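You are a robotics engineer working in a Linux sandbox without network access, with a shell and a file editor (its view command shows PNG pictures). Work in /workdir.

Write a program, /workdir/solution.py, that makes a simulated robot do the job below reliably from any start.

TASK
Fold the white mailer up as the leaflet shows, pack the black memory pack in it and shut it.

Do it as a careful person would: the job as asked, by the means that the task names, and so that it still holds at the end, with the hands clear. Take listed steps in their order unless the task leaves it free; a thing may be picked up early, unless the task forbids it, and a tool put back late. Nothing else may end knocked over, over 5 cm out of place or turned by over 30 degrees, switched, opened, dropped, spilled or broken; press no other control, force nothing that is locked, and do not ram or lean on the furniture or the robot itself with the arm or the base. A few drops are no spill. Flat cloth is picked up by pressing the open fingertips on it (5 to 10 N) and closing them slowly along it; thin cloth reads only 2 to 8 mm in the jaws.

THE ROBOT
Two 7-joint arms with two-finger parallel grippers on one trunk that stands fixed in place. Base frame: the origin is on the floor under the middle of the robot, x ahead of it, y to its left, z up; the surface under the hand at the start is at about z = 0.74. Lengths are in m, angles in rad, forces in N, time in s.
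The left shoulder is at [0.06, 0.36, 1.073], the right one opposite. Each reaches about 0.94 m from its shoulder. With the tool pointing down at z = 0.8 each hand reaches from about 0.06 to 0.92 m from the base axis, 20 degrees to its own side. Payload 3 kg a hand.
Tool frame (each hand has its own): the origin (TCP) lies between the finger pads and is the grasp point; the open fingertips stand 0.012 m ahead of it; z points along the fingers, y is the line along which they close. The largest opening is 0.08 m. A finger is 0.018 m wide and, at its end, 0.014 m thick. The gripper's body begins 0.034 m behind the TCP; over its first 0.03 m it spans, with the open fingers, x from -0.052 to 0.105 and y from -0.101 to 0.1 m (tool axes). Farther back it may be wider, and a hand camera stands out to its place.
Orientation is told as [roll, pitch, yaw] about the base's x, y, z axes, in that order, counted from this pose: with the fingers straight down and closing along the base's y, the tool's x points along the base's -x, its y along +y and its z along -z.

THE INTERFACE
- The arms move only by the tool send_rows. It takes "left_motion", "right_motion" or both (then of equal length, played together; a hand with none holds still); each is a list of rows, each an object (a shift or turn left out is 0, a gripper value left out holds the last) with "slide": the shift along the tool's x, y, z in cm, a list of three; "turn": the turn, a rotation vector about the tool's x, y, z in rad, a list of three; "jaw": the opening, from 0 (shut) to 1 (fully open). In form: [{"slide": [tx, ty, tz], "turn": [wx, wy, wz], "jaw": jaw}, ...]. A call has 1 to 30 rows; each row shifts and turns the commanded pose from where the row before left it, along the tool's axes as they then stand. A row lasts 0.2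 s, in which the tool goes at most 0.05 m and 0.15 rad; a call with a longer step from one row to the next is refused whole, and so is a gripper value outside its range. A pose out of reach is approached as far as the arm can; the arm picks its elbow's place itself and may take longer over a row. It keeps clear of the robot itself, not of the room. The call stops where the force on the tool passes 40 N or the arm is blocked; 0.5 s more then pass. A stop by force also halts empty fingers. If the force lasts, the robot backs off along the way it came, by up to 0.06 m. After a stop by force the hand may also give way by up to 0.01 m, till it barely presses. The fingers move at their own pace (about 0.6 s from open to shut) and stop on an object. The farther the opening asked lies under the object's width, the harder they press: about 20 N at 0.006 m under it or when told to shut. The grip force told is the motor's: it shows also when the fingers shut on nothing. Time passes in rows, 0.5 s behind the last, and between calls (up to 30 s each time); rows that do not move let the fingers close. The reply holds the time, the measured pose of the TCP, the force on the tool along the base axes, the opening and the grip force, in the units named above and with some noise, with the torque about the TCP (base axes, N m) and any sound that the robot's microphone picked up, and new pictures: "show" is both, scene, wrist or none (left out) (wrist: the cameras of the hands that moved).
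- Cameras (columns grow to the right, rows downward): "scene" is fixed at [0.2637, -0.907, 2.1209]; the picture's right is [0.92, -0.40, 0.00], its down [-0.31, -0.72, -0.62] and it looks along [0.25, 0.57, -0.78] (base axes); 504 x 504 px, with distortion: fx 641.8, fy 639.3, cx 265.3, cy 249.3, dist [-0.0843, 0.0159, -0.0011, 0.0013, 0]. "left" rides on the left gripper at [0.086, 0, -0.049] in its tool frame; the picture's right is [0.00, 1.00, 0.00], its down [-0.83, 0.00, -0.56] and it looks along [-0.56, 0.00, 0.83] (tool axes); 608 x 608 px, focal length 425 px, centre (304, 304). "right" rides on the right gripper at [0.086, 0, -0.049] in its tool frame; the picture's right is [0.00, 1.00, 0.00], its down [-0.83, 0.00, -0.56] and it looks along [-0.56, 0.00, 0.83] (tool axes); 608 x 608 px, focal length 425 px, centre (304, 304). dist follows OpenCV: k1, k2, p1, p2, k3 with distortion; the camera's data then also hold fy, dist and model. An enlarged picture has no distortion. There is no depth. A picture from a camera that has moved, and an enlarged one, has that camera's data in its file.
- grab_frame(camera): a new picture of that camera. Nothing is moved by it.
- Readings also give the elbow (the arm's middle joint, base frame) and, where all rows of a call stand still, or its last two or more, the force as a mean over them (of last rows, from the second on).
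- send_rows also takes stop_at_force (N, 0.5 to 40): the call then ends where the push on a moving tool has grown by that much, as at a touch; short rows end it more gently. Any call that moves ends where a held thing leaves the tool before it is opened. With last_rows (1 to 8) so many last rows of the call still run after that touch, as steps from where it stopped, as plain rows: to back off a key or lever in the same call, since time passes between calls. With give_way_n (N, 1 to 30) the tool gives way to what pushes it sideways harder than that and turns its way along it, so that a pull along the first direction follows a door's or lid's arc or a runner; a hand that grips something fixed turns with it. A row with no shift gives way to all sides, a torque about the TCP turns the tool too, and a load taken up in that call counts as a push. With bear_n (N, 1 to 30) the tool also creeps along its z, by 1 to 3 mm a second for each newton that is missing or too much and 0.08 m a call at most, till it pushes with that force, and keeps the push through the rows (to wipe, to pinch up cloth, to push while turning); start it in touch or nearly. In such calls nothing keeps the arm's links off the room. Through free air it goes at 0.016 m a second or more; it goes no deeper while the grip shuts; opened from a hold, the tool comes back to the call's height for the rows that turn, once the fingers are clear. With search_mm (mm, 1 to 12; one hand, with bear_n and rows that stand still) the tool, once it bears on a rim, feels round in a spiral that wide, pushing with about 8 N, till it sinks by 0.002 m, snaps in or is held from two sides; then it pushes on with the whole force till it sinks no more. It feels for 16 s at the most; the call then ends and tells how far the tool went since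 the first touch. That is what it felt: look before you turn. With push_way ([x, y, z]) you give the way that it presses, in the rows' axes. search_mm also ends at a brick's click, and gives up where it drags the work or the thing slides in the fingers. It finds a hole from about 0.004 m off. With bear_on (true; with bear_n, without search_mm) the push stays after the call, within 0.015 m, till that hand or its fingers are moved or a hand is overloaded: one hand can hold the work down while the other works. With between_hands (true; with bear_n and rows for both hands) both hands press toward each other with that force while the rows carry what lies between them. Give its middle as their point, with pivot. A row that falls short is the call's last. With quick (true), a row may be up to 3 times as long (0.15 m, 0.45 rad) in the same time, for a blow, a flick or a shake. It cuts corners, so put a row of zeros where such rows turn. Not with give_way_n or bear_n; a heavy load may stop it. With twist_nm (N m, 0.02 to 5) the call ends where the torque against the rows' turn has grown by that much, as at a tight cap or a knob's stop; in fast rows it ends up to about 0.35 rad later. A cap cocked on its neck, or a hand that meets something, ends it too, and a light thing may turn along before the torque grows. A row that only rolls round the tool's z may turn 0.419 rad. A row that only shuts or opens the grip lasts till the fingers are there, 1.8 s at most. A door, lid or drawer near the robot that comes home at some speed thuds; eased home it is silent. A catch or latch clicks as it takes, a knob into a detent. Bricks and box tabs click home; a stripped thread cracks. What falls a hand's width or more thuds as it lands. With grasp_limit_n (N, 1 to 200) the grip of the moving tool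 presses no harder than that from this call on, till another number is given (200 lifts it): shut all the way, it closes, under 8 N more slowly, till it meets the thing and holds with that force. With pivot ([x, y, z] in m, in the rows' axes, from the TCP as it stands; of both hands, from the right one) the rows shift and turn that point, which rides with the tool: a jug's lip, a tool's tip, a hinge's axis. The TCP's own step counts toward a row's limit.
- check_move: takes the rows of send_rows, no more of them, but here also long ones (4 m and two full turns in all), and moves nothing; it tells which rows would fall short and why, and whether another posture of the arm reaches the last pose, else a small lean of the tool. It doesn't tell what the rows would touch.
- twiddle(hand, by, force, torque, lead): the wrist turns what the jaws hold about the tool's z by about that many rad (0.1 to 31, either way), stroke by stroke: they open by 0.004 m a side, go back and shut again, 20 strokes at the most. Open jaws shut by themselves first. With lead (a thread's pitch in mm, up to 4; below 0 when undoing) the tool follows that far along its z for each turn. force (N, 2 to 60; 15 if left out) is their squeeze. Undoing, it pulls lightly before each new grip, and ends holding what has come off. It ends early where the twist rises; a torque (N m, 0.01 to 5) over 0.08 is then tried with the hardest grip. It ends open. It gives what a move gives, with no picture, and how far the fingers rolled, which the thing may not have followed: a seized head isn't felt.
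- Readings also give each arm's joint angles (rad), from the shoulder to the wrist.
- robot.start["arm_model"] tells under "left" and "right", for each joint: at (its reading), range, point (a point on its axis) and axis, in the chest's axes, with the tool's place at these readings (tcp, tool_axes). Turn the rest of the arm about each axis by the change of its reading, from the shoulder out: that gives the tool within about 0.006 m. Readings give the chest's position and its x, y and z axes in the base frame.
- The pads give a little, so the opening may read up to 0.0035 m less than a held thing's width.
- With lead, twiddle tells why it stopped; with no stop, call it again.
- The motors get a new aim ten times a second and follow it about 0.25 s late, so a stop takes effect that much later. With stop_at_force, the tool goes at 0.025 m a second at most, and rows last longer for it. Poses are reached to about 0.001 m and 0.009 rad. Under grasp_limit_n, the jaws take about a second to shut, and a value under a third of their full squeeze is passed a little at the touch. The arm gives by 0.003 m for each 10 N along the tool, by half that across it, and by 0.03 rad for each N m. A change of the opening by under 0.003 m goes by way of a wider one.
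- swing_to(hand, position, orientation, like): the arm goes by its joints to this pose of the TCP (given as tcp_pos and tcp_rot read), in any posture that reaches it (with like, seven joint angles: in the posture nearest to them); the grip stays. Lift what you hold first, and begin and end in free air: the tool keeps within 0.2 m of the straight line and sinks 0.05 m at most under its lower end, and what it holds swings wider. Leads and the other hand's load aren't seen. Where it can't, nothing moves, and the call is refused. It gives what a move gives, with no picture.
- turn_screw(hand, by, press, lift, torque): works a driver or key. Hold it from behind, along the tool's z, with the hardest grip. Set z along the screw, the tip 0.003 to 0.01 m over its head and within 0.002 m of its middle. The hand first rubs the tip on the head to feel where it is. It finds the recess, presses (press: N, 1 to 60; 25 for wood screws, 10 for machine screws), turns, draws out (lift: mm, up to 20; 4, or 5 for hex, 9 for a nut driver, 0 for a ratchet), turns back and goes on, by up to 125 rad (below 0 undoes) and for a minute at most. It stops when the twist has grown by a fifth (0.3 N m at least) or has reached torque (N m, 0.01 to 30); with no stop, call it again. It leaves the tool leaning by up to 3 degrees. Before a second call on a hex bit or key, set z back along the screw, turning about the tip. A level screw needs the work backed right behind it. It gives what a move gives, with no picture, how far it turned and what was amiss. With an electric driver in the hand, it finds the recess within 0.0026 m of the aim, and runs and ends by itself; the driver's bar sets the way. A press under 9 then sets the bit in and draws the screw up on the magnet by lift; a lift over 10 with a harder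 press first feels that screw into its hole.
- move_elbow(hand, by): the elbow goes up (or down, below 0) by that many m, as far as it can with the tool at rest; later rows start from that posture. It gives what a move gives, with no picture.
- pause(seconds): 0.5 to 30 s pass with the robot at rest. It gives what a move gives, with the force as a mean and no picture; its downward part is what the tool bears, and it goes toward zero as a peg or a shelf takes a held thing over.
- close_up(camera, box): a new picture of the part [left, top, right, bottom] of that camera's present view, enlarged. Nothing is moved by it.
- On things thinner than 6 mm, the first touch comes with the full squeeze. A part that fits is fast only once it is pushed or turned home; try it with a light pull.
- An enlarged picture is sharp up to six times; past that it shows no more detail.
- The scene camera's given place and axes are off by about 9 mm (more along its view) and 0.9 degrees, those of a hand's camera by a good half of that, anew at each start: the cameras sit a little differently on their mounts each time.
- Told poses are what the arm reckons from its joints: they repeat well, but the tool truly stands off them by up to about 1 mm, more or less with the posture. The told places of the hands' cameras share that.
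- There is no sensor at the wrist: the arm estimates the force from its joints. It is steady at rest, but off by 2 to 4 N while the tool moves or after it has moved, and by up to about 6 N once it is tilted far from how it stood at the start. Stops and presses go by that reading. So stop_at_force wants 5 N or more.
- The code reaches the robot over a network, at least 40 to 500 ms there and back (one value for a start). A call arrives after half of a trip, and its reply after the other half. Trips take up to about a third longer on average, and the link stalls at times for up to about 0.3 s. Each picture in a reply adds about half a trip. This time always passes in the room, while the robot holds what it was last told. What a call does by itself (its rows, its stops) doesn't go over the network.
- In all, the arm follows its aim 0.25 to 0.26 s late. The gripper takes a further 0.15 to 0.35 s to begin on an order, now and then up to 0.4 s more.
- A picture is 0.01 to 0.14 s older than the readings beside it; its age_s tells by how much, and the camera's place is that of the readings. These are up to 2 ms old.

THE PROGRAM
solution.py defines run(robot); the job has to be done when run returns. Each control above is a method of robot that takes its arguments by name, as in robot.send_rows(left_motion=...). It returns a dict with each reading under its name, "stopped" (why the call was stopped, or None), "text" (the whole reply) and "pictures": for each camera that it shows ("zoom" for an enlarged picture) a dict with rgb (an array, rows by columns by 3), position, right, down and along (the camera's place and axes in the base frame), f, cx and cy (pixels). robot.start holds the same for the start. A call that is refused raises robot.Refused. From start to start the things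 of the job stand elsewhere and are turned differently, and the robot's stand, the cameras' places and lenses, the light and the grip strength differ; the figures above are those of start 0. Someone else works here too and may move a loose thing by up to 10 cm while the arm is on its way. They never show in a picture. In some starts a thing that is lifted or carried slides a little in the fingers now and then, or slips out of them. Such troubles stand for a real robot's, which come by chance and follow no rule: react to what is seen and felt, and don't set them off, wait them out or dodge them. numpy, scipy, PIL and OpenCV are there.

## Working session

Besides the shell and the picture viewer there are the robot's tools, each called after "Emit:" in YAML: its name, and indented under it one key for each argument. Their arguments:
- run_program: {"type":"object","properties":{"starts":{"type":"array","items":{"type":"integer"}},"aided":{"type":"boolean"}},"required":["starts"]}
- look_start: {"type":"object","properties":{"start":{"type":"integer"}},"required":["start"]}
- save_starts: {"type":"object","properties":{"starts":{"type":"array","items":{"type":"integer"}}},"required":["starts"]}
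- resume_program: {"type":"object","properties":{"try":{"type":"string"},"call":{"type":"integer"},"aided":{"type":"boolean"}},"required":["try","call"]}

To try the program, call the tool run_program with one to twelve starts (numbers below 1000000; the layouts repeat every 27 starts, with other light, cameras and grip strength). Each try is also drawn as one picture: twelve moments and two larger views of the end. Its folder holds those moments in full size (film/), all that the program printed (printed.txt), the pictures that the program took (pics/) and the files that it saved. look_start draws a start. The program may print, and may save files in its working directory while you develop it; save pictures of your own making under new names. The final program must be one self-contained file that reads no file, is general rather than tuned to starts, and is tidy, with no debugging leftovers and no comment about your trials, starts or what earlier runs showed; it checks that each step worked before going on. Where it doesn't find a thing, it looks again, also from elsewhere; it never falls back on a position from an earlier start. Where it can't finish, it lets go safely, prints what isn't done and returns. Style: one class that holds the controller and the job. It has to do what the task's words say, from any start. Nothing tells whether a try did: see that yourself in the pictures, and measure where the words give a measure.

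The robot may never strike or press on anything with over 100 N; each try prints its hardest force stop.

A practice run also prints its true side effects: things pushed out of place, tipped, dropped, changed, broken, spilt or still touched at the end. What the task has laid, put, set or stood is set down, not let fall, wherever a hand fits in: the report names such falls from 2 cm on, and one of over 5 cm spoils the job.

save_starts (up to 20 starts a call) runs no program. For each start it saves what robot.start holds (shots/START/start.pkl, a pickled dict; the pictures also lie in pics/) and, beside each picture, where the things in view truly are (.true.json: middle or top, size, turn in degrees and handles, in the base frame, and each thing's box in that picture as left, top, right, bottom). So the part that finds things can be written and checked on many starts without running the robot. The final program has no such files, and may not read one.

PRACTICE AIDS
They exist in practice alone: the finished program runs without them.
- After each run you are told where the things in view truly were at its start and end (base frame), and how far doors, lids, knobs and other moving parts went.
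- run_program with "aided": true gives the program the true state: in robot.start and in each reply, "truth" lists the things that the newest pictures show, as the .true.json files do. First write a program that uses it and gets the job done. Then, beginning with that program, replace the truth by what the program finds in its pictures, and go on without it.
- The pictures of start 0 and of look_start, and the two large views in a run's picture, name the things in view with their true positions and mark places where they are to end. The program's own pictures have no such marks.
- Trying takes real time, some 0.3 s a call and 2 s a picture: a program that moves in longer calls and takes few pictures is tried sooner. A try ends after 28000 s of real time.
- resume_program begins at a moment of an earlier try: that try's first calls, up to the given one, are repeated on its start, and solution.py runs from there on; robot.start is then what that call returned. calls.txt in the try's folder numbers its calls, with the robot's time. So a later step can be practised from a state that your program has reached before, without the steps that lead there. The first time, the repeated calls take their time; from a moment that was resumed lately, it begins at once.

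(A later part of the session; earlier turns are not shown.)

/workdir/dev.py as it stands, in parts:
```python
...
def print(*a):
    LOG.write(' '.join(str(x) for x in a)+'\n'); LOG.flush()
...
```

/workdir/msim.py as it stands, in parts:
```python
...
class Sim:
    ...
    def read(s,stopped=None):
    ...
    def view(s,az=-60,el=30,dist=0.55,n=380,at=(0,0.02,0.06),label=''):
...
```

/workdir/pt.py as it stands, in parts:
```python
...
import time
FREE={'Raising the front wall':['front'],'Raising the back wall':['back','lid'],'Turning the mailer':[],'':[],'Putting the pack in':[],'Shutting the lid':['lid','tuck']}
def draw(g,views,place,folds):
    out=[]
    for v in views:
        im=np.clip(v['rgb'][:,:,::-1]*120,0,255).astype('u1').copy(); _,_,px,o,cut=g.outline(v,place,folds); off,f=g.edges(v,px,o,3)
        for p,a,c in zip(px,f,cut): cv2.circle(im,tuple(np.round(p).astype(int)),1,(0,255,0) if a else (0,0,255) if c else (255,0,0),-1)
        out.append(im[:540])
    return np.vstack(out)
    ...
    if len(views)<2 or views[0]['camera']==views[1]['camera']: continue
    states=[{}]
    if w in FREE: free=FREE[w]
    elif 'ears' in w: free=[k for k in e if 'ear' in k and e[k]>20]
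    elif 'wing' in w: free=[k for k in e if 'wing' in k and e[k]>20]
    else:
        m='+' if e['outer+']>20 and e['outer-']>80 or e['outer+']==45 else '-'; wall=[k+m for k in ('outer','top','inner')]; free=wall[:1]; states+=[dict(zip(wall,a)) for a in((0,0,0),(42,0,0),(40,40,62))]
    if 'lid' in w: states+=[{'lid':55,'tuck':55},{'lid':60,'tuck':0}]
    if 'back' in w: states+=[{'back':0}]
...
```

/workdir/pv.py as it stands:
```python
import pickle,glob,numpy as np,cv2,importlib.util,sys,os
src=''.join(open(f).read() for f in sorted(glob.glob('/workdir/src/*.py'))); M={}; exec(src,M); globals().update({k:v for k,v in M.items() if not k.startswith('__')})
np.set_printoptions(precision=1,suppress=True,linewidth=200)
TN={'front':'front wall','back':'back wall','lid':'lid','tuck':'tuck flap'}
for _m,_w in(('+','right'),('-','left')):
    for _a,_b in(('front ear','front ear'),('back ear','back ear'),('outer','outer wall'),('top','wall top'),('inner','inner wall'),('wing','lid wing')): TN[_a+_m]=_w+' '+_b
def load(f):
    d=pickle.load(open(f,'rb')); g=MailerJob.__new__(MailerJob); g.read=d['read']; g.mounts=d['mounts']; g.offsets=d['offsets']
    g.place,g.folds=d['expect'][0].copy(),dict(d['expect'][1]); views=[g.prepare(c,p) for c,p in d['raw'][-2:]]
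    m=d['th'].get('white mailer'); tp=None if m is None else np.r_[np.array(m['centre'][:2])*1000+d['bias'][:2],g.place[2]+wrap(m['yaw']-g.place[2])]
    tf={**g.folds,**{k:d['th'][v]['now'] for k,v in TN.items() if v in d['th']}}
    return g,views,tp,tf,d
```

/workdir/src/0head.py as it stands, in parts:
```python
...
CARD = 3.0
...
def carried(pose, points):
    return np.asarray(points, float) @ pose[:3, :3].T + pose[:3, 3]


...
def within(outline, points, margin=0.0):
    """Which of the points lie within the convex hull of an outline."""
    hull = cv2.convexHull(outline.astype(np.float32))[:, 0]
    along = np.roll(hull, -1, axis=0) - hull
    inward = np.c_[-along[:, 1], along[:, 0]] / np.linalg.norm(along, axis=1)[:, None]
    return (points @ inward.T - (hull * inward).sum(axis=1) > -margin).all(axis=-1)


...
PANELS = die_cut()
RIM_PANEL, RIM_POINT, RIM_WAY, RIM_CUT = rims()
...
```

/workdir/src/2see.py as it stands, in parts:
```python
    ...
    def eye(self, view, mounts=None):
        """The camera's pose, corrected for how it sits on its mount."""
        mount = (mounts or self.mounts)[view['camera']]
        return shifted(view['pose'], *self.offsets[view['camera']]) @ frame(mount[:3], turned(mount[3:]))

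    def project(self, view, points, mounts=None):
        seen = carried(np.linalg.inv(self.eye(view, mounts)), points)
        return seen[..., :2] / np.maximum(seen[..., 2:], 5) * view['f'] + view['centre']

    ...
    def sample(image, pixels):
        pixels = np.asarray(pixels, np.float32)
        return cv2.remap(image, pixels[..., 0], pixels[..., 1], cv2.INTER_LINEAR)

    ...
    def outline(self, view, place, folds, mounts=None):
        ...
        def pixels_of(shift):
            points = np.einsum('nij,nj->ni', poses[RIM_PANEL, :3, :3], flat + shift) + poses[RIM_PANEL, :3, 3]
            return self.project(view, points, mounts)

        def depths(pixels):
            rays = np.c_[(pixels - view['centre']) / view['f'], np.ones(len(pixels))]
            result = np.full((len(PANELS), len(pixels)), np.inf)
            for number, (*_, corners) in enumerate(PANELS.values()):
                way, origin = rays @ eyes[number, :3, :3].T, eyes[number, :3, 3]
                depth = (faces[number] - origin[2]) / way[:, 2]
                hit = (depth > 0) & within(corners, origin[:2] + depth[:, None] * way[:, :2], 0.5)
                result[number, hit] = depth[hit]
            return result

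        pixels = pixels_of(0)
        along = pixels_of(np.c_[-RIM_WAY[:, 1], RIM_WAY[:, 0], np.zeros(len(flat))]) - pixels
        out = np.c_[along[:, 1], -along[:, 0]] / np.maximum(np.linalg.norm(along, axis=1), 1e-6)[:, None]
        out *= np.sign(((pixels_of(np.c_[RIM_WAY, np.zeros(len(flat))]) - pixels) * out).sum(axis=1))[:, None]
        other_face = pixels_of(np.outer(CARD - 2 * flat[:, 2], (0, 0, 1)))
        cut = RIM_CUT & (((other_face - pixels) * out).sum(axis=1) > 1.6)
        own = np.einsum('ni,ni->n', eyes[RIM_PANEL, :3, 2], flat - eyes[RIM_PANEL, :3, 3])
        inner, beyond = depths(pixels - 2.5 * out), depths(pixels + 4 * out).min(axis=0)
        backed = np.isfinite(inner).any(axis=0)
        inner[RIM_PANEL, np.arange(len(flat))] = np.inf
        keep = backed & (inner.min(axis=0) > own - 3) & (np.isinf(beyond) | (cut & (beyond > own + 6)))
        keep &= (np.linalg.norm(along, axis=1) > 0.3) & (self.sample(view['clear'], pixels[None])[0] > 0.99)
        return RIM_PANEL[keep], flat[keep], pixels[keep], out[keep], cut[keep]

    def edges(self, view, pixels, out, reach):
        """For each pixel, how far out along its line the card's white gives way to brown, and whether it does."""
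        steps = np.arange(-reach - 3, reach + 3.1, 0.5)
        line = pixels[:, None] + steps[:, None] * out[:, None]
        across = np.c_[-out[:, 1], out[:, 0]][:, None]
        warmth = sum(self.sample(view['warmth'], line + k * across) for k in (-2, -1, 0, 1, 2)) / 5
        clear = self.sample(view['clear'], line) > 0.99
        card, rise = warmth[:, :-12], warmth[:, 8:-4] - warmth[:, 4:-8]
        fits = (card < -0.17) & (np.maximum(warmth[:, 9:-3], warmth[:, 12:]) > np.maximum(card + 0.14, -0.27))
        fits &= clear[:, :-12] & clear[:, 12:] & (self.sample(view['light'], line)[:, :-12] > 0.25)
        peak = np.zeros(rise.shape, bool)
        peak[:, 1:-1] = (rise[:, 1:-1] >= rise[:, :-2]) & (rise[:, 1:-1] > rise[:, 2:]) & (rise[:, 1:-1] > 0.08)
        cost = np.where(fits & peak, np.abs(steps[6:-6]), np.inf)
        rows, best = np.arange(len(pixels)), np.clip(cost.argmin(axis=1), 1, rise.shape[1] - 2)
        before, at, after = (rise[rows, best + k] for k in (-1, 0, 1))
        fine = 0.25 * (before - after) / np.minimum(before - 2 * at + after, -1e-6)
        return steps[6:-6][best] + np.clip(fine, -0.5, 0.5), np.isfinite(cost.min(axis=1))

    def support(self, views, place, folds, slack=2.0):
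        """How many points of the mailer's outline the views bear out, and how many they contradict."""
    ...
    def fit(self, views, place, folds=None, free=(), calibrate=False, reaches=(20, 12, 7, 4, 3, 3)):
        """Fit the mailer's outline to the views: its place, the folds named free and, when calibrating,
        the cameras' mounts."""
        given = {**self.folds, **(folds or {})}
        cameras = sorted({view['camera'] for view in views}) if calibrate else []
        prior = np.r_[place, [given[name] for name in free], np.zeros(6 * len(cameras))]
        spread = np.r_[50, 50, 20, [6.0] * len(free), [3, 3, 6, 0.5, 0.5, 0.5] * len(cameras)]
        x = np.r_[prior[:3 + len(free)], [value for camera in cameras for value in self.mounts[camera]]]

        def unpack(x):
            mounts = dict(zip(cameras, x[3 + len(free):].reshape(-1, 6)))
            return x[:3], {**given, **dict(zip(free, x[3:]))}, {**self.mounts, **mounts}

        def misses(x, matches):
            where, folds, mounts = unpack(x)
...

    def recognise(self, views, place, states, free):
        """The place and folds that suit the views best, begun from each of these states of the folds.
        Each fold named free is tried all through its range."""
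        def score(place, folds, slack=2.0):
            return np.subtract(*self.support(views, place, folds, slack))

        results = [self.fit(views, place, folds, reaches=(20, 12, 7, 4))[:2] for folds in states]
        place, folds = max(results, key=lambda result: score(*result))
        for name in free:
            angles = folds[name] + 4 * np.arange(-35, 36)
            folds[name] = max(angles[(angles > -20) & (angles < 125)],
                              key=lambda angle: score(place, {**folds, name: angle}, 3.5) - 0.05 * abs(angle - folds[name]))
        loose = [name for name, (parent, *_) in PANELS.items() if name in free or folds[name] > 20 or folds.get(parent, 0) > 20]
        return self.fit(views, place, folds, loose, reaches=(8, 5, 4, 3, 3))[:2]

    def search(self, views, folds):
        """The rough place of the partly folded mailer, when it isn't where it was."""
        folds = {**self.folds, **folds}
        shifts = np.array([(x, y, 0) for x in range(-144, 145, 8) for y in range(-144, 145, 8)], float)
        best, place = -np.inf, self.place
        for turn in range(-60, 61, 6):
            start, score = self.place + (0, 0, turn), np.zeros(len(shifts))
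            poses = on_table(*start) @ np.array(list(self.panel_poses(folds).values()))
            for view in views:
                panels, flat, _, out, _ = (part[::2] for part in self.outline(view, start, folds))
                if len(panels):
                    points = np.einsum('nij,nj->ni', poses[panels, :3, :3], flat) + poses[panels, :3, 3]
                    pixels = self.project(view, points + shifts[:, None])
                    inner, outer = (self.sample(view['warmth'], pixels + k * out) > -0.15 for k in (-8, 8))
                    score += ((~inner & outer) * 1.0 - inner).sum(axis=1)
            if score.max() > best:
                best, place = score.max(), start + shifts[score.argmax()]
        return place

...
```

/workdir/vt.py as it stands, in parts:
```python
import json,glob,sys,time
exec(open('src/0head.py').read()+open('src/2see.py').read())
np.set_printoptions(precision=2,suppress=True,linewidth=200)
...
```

View /workdir/v/a.png

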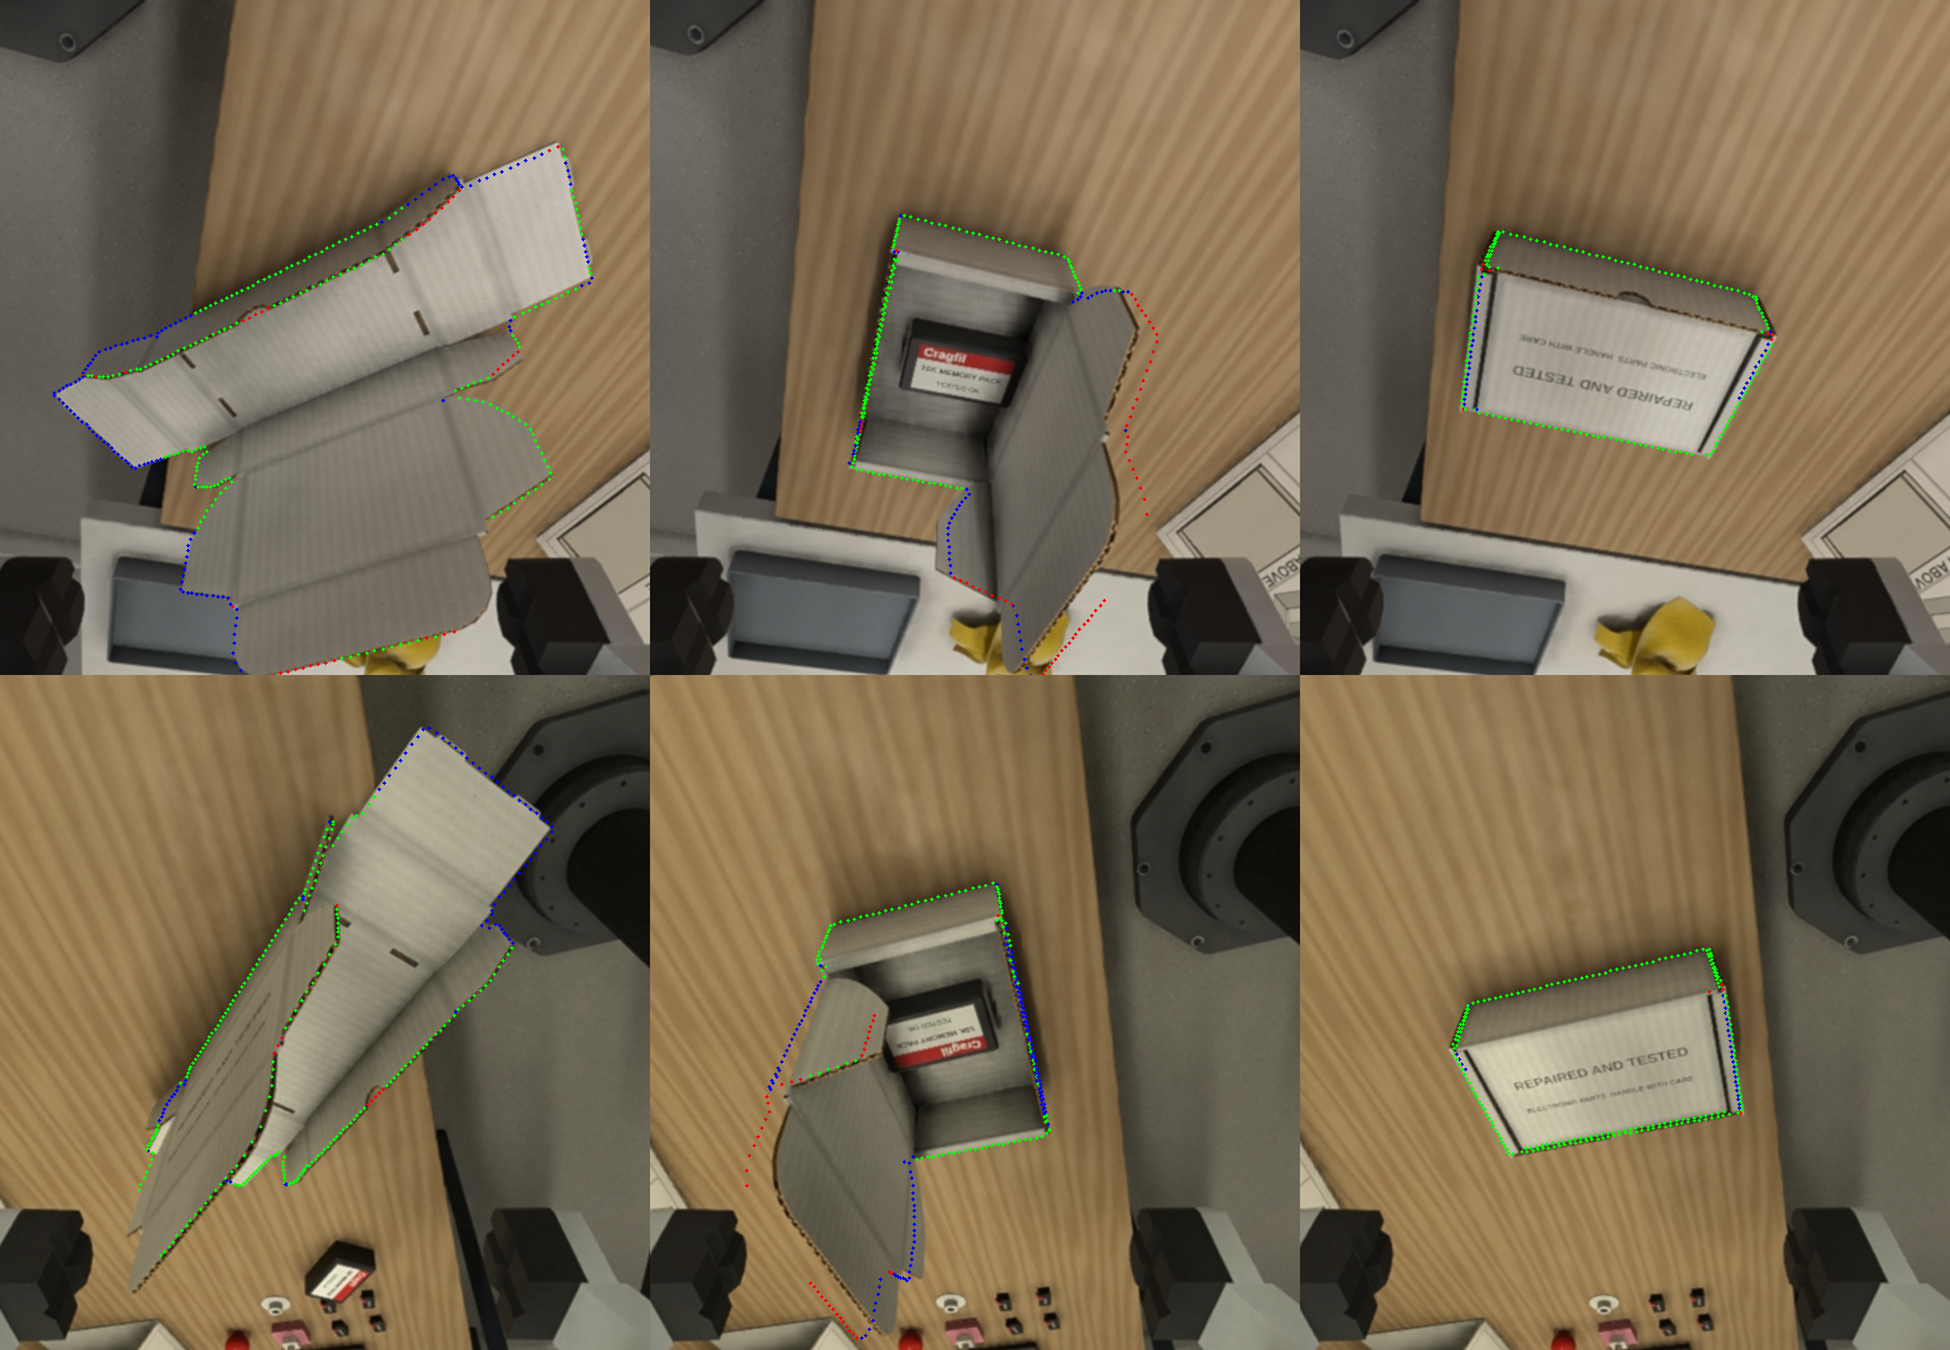

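```bash
cd /workdir; python3 - <<'E'
p='src/2see.py'; s=open(p).read()
a=s.index("    def recognise("); b=s.index("    def search(")
s=s[:a]+'''    def recognise(self, views, place, states, free):
        """The place and folds that suit the views best, begun from each of these states of the folds.
        Each fold named free is also tried all through its range."""
        def score(result, slack=2.0):
            return np.subtract(*self.support(views, *result, slack))

        def refined(place, folds, *reaches):
            creased = [name for name in PANELS if name in free or abs(folds[name]) > 5]
            return self.fit(views, place, folds, creased, reaches=(*reaches, 7, 5, 4, 3, 3))[:2]

        starts = [self.fit(views, place, folds, reaches=(22, 14))[:2] for folds in states]
        best = max((refined(*start, 14, 10) for start in starts), key=score)
        for name in free:
            trials = [(best[0], {**best[1], name: angle}) for angle in range(-16, 96 if name == 'lid' else 116, 4)]
            other = max(trials, key=lambda trial: score(trial, 3.5))
            if abs(other[1][name] - best[1][name]) > 4:
                best = max(best, refined(*other), key=lambda result: score(result) + 8 * (result is best))
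        return best

'''+s[b:]
s=s.replace("spread = np.r_[50, 50, 20, [6.0] * len(free),","spread = np.r_[50, 50, 20, [4.0] * len(free),")
open(p,'w').write(s)
p='pt.py'; s=open(p).read()
s=s.replace("'Raising the back wall':['back','lid']","'Raising the back wall':['back']")
s=s.replace("    states=[{}]\n","""    states=[{}]
    if 'front' in w: g.folds.update({'front ear+':-8,'front ear-':-8})
    if e['back']>20:
        for k in '+-':
            if abs(e['back ear'+k])<20: g.folds['back ear'+k]=-13
    if e['outer-']>80: g.folds.update(front=90,back=90)
""")
open(p,'w').write(s)
E
python3 pt.py runs/041_start{26,22,4,0}/dump???.pkl | cut -c1-170
```

```text
start26 046                0.3s r418 w9 [ 1.  -0.7  0.1] 
start26 096 Raising the fr 0.7s r463 w29 [0.6 0.6 0.2] 
start26 108 Turning the ma 0.2s r542 w13 [ 0.2 -0.1  0.1] 
start26 133 Raising the ba 0.9s r472 w39 [-0.6  0.1  0.9] back ear- -13/0
start26 145 Turning the ma 0.2s r555 w15 [-0.  -0.3  0.4] back 83/87
start26 167 Folding the ea 1.3s r569 w30 [ 0.2 -0.   0.4] back 80/87
start26 189 Folding the ea 2.3s r577 w51 [ 0.  -0.4  0.4] back 81/87
start26 212 Raising a side 1.4s r576 w56 [-0.   0.1  0.5] back 80/87
start26 244 Building a sid 1.3s r465 w81 [ 0.3 -0.2 -0. ] 
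start26 267 Raising a side 1.4s r462 w143 [ 0.5  0.3 -0.2] outer+ 1/1
start26 290 Raising a side 1.4s r445 w129 [-0.2  0.3  0.4] 
start26 324 Building a sid 1.5s r380 w54 [1.8 0.5 0.5] 
start26 346 Putting the pa 0.3s r358 w117 [-0.2  0.3  0.5] 
start26 374 Folding a wing 0.7s r383 w114 [-0.3  0.4  0.6] 
start26 397 Folding a wing 1.1s r433 w44 [ 1.1  0.5 -0. ] 
start26 411 Turning the ma 0.3s r411 w39 [ 0.1 -0.1  0.5] 
start26 445 Shutting the l 1.6s r387 w15 [-0.2  0.3  0.4] 
start22 061                0.2s r434 w24 [-0.9 -0.9  0.1] 
start22 073                0.2s r432 w9 [-1.9 -0.5 -0. ] 
start22 123 Raising the fr 0.7s r440 w57 [ 0.3 -0.7 -0.1] 
start22 136 Turning the ma 0.2s r551 w34 [ 0.3 -0.4  0. ] 
start22 161 Raising the ba 0.9s r516 w55 [ 0.4 -0.2 -0.1] back ear- -13/0
start22 173 Turning the ma 0.2s r507 w12 [-0.4 -0.5 -0. ] back 81/87
start22 195 Folding the ea 1.5s r518 w25 [-0.3 -0.7  0.2] back 79/87 front ear+ -1/88
start22 217 Folding the ea 2.5s r546 w59 [-0.7 -0.8  0.2] back 80/87
start22 240 Raising a side 1.5s r552 w59 [-0.4  0.2  0.3] back 79/87
start22 271 Building a sid 1.6s r523 w59 [-0.7 -0.1  0.3] back 82/87 back ear- 90/84 outer- 39/40
start22 471 Building a sid 1.4s r486 w66 [-0.2  0.3  0.3] back ear- 89/84 outer- 39/17 top- 39/67 inner- 61/43
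start22 502 Building a sid 1.4s r491 w49 [-1.3 -0.3  0.7] back 83/87 back ear- 89/84 outer- 39/18 top- 39/67 inner- 61/43
start22 533 Building a sid 1.4s r495 w49 [-0.9  0.3  0.6] back 81/87 back ear- 90/84 outer- 39/17 top- 38/67 inner- 60/43
start4 061                0.2s r44 w239 [-23.4  17.2  -8.9] 
start4 075                0.2s r483 w8 [0.  0.6 0.3] 
start4 088                0.2s r517 w8 [-0.   0.2 -0.3] 
start4 139 Raising the fr 1.0s r460 w66 [ 0.9  0.1 -0.1] front ear+ -7/-1
start4 152 Turning the ma 0.4s r488 w61 [ 0.6  0.5 -0.2] 
start4 177 Raising the ba 1.3s r432 w99 [-0.4 -0.5 -0.2] back ear- -13/0
start4 190 Turning the ma 0.2s r483 w10 [ 0.7 -0.1  0.1] back 82/87
start4 212 Folding the ea 1.4s r499 w34 [ 0.2 -0.1  0.1] back 80/87
start4 234 Folding the ea 2.6s r512 w55 [0.6 0.1 0.1] back 81/87
start4 257 Raising a side 1.4s r505 w69 [0.5 0.  0.2] back 80/87
start4 290 Building a sid 1.5s r433 w137 [ 2.1  0.3 -0.8] 
start4 314 Raising a side 1.4s r406 w113 [ 1.4 -0.  -0.1] outer+ 1/0
start4 337 Raising a side 1.4s r379 w112 [ 2.   0.  -0.4] 
start4 369 Building a sid 1.4s r373 w40 [ 2.6 -0.1  0.3] 
start4 391 Putting the pa 0.3s r361 w63 [ 3.3 -0.1  0.2] 
start4 418 Folding a wing 0.8s r367 w57 [ 3.4 -0.2  0.8] back 91/85 wing+ 100/92
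start4 441 Folding a wing 1.1s r385 w66 [ 3.8  0.2 -0.3] back 94/85
start4 455 Turning the ma 0.3s r391 w42 [-0.5 -0.2  0. ] 
start4 487 Shutting the l 1.8s r387 w36 [-0.1 -0.2  0.1] lid 58/60 tuck -2/-6 top+ 90/86 inner+ 89/93
start4 519 Shutting the l 1.9s r81 w218 [ -7.7 -58.4  -0.6] front 90/84 back 91/84 lid 63/63 tuck 55/-6 outer+ 96/89
start4 552 Shutting the l 1.7s r92 w236 [ -0.7 -55.4   0.3] front 90/84 back 90/85 lid 90/63 tuck 90/-6
start4 585 Shutting the l 1.9s r95 w235 [ -0.3 -53.1   0. ] front 90/84 back 90/86 lid 90/63 tuck 90/-6
start0 047                0.2s r341 w37 [ 0.1  0.8 -0.6] 
start0 060                0.2s r347 w34 [ 0.4  0.9 -0.1] 
start0 073                0.2s r348 w34 [ 0.2  0.7 -0. ] 
start0 086                0.2s r352 w34 [-0.4  0.3 -0.2] 
start0 137 Raising the fr 0.7s r357 w36 [ 0.3  0.3 -0.2] front 0/0 front ear+ -8/-0
start0 166 Raising the fr 0.6s r361 w97 [ 0.  -0.2  0.1] 
start0 179 Turning the ma 0.2s r523 w23 [ 0.3 -0.  -0. ] 
start0 205 Raising the ba 0.8s r437 w54 [-0.3 -0.4  0. ] back ear- -13/0
start0 218 Turning the ma 0.2s r508 w10 [-0.  -0.4 -0.3] back 82/87
start0 241 Folding the ea 1.0s r532 w26 [-0.6 -0.4 -0.1] back 81/87
start0 262 Folding the ea 2.0s r540 w49 [-0.1  0.3 -0.3] back 82/87
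start0 285 Raising a side 1.3s r544 w57 [-0.8 -0.5 -0.1] back 80/87
start0 318 Building a sid 1.3s r481 w41 [ 0.6  0.2 -0.4] 
start0 342 Raising a side 1.6s r364 w19 [ 1.8 -0.4 -0.2] outer+ 99/0 top+ 40/0 inner+ 62/0
start0 366 Raising a side 1.5s r406 w95 [-0.2 -1.1 -0.3] 
start0 398 Building a sid 1.4s r388 w96 [ 2.5  0.5 -0.1] top+ 90/70 inner+ 90/106
start0 421 Putting the pa 0.2s r367 w94 [ 2.5  0.5 -0.1] 
start0 449 Folding a wing 0.8s r377 w30 [ 1.9 -0.9  0.4] back ear+ 90/85 outer+ 90/43 top+ 70/54 inner+ 106/63 wing+ 99/94
start0 473 Folding a wing 1.1s r447 w37 [ 1.8 -0.6  0.1] 
start0 487 Turning the ma 0.2s r328 w58 [-0.   0.1  0.2] 
```

```bash
cd /workdir; cat > ov.py <<'E'
from pt import *
ims=[]
for f in sys.argv[1:]:
    g,views,tp,tf,d=load('runs/%s.pkl'%f)
    p,fo=g.fit(views,tp,tf,[k for k in('back','front') if tf[k]>20],reaches=(14,10,7,5,4,3))[:2]
    print(f,g.support(views,p,fo),p-tp,{k:round(v) for k,v in fo.items() if abs(v)>1})
    ims.append(draw(g,views,p,fo)[:,60:580])
cv2.imwrite('v/a.png',cv2.resize(np.hstack(ims),None,fx=1.25,fy=1.25,interpolation=cv2.INTER_CUBIC))
E
python3 ov.py 041_start22/dump195 041_start0/dump342 041_start4/dump391
```

```text
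041_start22/dump195 (np.float64(534.1421262210206), np.float64(28.0)) [-0.4 -0.2  0.2] {'front': 85, 'back': 79, 'tuck': 1, 'front ear+': 88, 'back ear+': 82, 'front ear-': -7, 'back ear-': -13}
041_start0/dump342 (np.float64(402.74207546771504), np.float64(184.0)) [ 0.   1.1 -0.2] {'front': 92, 'back': 84, 'front ear+': 87, 'back ear+': 84, 'front ear-': 90, 'back ear-': 89, 'outer-': 89, 'top-': 87, 'inner-': 92}
041_start4/dump391 (np.float64(361.20708557235776), np.float64(55.0)) [3.3 0.  0.3] {'front': 90, 'back': 87, 'front ear+': 90, 'back ear+': 89, 'outer+': 89, 'top+': 90, 'inner+': 89, 'front ear-': 90, 'back ear-': 89, 'outer-': 89, 'top-': 86, 'inner-': 93}
```

View /workdir/v/a.png

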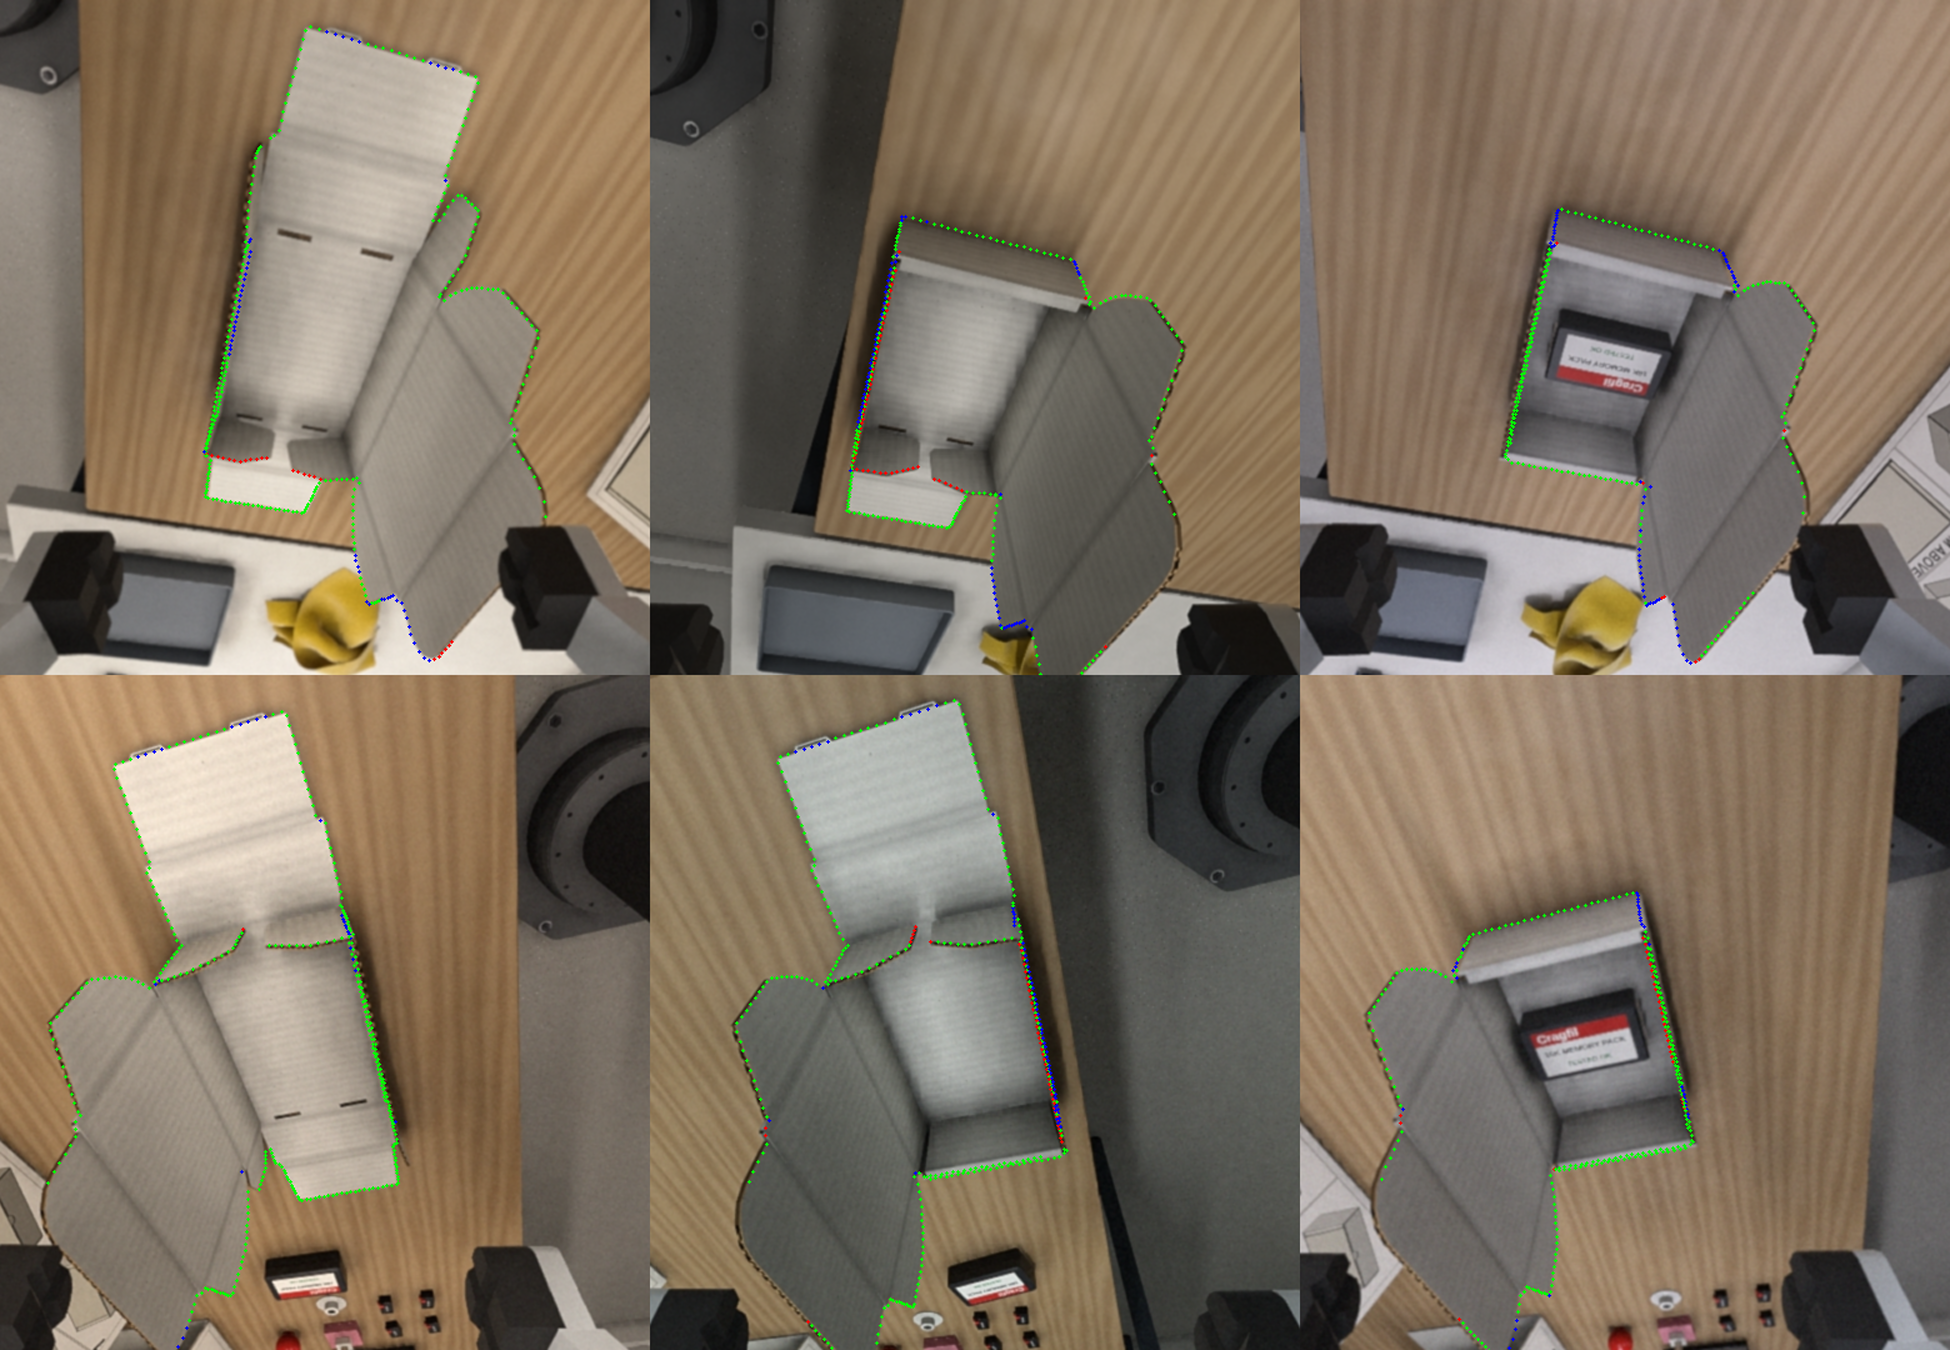

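```bash
cd /workdir; python3 - <<'E'
p='src/2see.py'; s=open(p).read()
a=s.index("        def depths(pixels):"); b=s.index("    def edges(")
s=s[:a]+'''        pixels = pixels_of(0)
        along = pixels_of(np.c_[-RIM_WAY[:, 1], RIM_WAY[:, 0], np.zeros(len(flat))]) - pixels
        out = np.c_[along[:, 1], -along[:, 0]] / np.maximum(np.linalg.norm(along, axis=1), 1e-6)[:, None]
        out *= np.sign(((pixels_of(np.c_[RIM_WAY, np.zeros(len(flat))]) - pixels) * out).sum(axis=1))[:, None]
        cut = RIM_CUT * ((pixels_of(np.outer(CARD - 2 * flat[:, 2], (0, 0, 1))) - pixels) * out).sum(axis=1)
        probes = pixels + np.array([-2.5, 2.3, 5])[:, None, None] * out
        rays = np.dstack([(probes - view['centre']) / view['f'], np.ones(probes.shape[:2])])
        depths = np.full((len(PANELS), *probes.shape[:2]), np.inf)
        for number, (*_, corners) in enumerate(PANELS.values()):
            solid = carried(poses[number], [(*corner, z) for corner in corners for z in (0, CARD)])
            span = (solid - eye[:3, 3]) @ eye[:3, 2]
            height = faces[number] - eyes[number, 2, 3]
            depth = height / (rays @ eyes[number, 2, :3]) if abs(height) > 30 else 0
            covered = within(self.project(view, solid, mounts), probes)
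            depths[number] = np.where(covered, np.clip(depth, span.min(), span.max()), np.inf)
        own = np.einsum('ni,ni->n', eyes[RIM_PANEL, :3, 2], flat - eyes[RIM_PANEL, :3, 3])
        keep = np.isfinite(depths[:, 0]).any(axis=0) & (np.linalg.norm(along, axis=1) > 0.3)
        depths[RIM_PANEL, :, np.arange(len(flat))] = np.inf
        inner, near, far = depths.min(axis=0)
        keep &= (inner > own - 3) & np.where(cut > 1.6, np.minimum(near, far) > own + 6, np.isinf(near) & np.isinf(far))
        keep &= (cut > 1.6) | (np.abs(eyes[RIM_PANEL, 2, 3]) > 30)
        keep &= self.sample(view['clear'], pixels[None])[0] > 0.99
        return RIM_PANEL[keep], flat[keep], pixels[keep], out[keep], cut[keep] > 2.8

'''+s[b:]
s=s.replace("np.maximum(card + 0.14, -0.27))","np.maximum(card + 0.11, -0.33))").replace("(rise[:, 1:-1] > 0.08)","(rise[:, 1:-1] > 0.07)")
open(p,'w').write(s)
E
python3 pt.py runs/041_start{26,22,4,0}/dump???.pkl | cut -c1-170 | sed 's/back [78][0-9]\/87//'
```

```text
start26 046                0.3s r417 w8 [ 1.  -0.7  0.1] 
start26 096 Raising the fr 1.0s r470 w16 [0.5 0.6 0.2] 
start26 108 Turning the ma 0.3s r548 w10 [ 0.2 -0.1  0.1] 
start26 133 Raising the ba 1.0s r454 w17 [-0.6  0.1  0.8] back ear- -13/0
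start26 145 Turning the ma 0.2s r499 w14 [ 0.  -0.3  0.4] 
start26 167 Folding the ea 1.3s r513 w11 [ 0.2 -0.   0.4] 
start26 189 Folding the ea 2.6s r520 w8 [ 0.1 -0.3  0.4] 
start26 212 Raising a side 1.7s r518 w16 [0.1 0.1 0.5] 
start26 244 Building a sid 1.5s r373 w8 [-0.3 -0.2  0.2] 
start26 267 Raising a side 1.6s r369 w9 [-0.1  0.3 -0.1] outer+ 1/1
start26 290 Raising a side 1.7s r365 w25 [-0.2  0.3  0.4] 
start26 324 Building a sid 2.1s r322 w13 [-0.2  0.5  0.5] 
start26 346 Putting the pa 0.4s r311 w16 [-0.3  0.3  0.5] 
start26 374 Folding a wing 1.2s r343 w21 [-0.5  0.4  0.5] 
start26 397 Folding a wing 2.0s r342 w38 [0.3 0.4 0.1] 
start26 411 Turning the ma 0.4s r313 w9 [-0.2 -0.1  0.4] 
start26 445 Shutting the l 2.8s r287 w7 [-0.2  0.3  0.3] 
start22 061                0.2s r429 w10 [-0.9 -0.9  0.1] 
start22 073                0.2s r429 w8 [-1.9 -0.5 -0. ] 
start22 123 Raising the fr 1.1s r459 w35 [ 0.3 -0.7 -0.1] 
start22 136 Turning the ma 0.3s r555 w20 [ 0.3 -0.4  0. ] 
start22 161 Raising the ba 1.0s r502 w23 [ 0.4 -0.2 -0.1] back ear- -13/0
start22 173 Turning the ma 0.2s r464 w10 [-0.3 -0.5 -0. ] 
start22 195 Folding the ea 1.2s r467 w16 [-0.2 -0.7  0.2] 
start22 217 Folding the ea 2.2s r481 w19 [-0.7 -0.8  0.2] 
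start22 240 Raising a side 1.5s r493 w12 [-0.3  0.3  0.3] 
start22 271 Building a sid 1.6s r427 w22 [-0.1 -0.8  0.1] back ear- 90/84 outer- 40/40
start22 471 Building a sid 1.6s r427 w22 [-0.1  0.2  0.3] back ear- 89/84 outer- 39/17 top- 39/67 inner- 61/43
start22 502 Building a sid 1.6s r397 w20 [-0.7 -0.5  0.5] back ear- 89/84 outer- 40/18 top- 40/67 inner- 62/43
start22 533 Building a sid 1.4s r413 w19 [-0.1  0.   0.3]  back ear- 89/84 outer- 39/17 top- 38/67 inner- 60/43
start4 061                0.2s r33 w252 [-30.4  22.9 -12. ] 
start4 075                0.2s r475 w8 [0.  0.6 0.3] 
start4 088                0.2s r513 w8 [-0.1  0.2 -0.3] 
start4 139 Raising the fr 0.7s r470 w48 [ 0.9  0.1 -0.1] front ear+ -7/-1
start4 152 Turning the ma 0.3s r492 w48 [ 0.6  0.5 -0.2] 
start4 177 Raising the ba 1.3s r415 w64 [-0.4 -0.4 -0.2] back ear- -13/0
start4 190 Turning the ma 0.3s r453 w10 [ 0.8 -0.1  0.1] 
start4 212 Folding the ea 1.6s r473 w10 [ 0.2 -0.1  0.1] 
start4 234 Folding the ea 2.9s r488 w15 [0.6 0.1 0.1] 
start4 257 Raising a side 1.7s r477 w24 [0.5 0.  0.2] 
start4 290 Building a sid 1.8s r325 w9 [ 0.1 -0.1 -0.2] 
start4 314 Raising a side 1.8s r319 w34 [ 0.3 -0.4  0.2] outer+ 1/0
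start4 337 Raising a side 1.4s r303 w55 [ 0.7 -0.3  0. ] 
start4 369 Building a sid 1.4s r249 w27 [ 0.7 -0.1  0.3] 
start4 391 Putting the pa 0.2s r253 w20 [ 0.3 -0.3  0.2] 
start4 418 Folding a wing 0.8s r269 w18 [-0.3 -0.6  0.3] back 90/85
start4 441 Folding a wing 1.3s r255 w61 [ 0.9  0.3 -0.3] back 92/85
start4 455 Turning the ma 0.3s r302 w11 [-0.5 -0.2  0. ] 
start4 487 Shutting the l 1.7s r350 w17 [ 0.  -0.2  0.1] lid 59/60 tuck -2/-6 top+ 90/86 inner+ 89/93
start4 519 Shutting the l 1.6s r81 w157 [ -0.5 -58.5  -0.6] front 90/84 back 90/84 lid 90/63 tuck 90/-6
start4 552 Shutting the l 1.6s r89 w159 [  0.3 -55.4   0.3] front 90/84 back 90/85 lid 90/63 tuck 90/-6
start4 585 Shutting the l 1.9s r88 w150 [  0.5 -53.1   0. ] front 90/84 back 90/86 lid 90/63 tuck 90/-6
start0 047                0.2s r339 w8 [ 0.1  0.8 -0.6] 
start0 060                0.2s r347 w8 [ 0.4  1.  -0.1] 
start0 073                0.2s r347 w8 [ 0.2  0.7 -0. ] 
start0 086                0.2s r350 w8 [-0.4  0.4 -0.2] 
start0 137 Raising the fr 0.8s r353 w8 [ 0.3  0.3 -0.2] front 0/0 front ear+ -8/-0
start0 166 Raising the fr 0.7s r363 w71 [-0.  -0.2  0. ] 
start0 179 Turning the ma 0.2s r524 w18 [ 0.3 -0.1 -0. ] 
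start0 205 Raising the ba 0.9s r418 w30 [-0.3 -0.4  0. ] back ear- -13/0
start0 218 Turning the ma 0.2s r482 w8 [-0.  -0.3 -0.3] 
start0 241 Folding the ea 1.2s r507 w7 [-0.6 -0.4 -0.1] 
start0 262 Folding the ea 2.4s r518 w11 [-0.1  0.2 -0.3] 
start0 285 Raising a side 1.5s r520 w22 [-0.8 -0.5 -0.1] 
start0 318 Building a sid 1.8s r401 w13 [-0.4 -0.2 -0.1] 
start0 342 Raising a side 1.8s r321 w11 [ 0.1  1.1 -0.2] outer+ 1/0
start0 366 Raising a side 1.6s r333 w56 [-0.2 -1.1 -0.3] 
start0 398 Building a sid 1.6s r325 w16 [ 1.   0.5 -0.2] top+ 90/70 inner+ 90/106
start0 421 Putting the pa 0.2s r338 w17 [ 0.8  0.3 -0.2] 
start0 449 Folding a wing 0.7s r296 w10 [ 1.7 -0.7  0.3] back ear+ 90/85 outer+ 90/43 top+ 70/54 inner+ 106/63
start0 473 Folding a wing 1.4s r331 w15 [-0.2 -0.4  0. ] 
start0 487 Turning the ma 0.3s r286 w9 [-0.3  0.1  0.2] 
```

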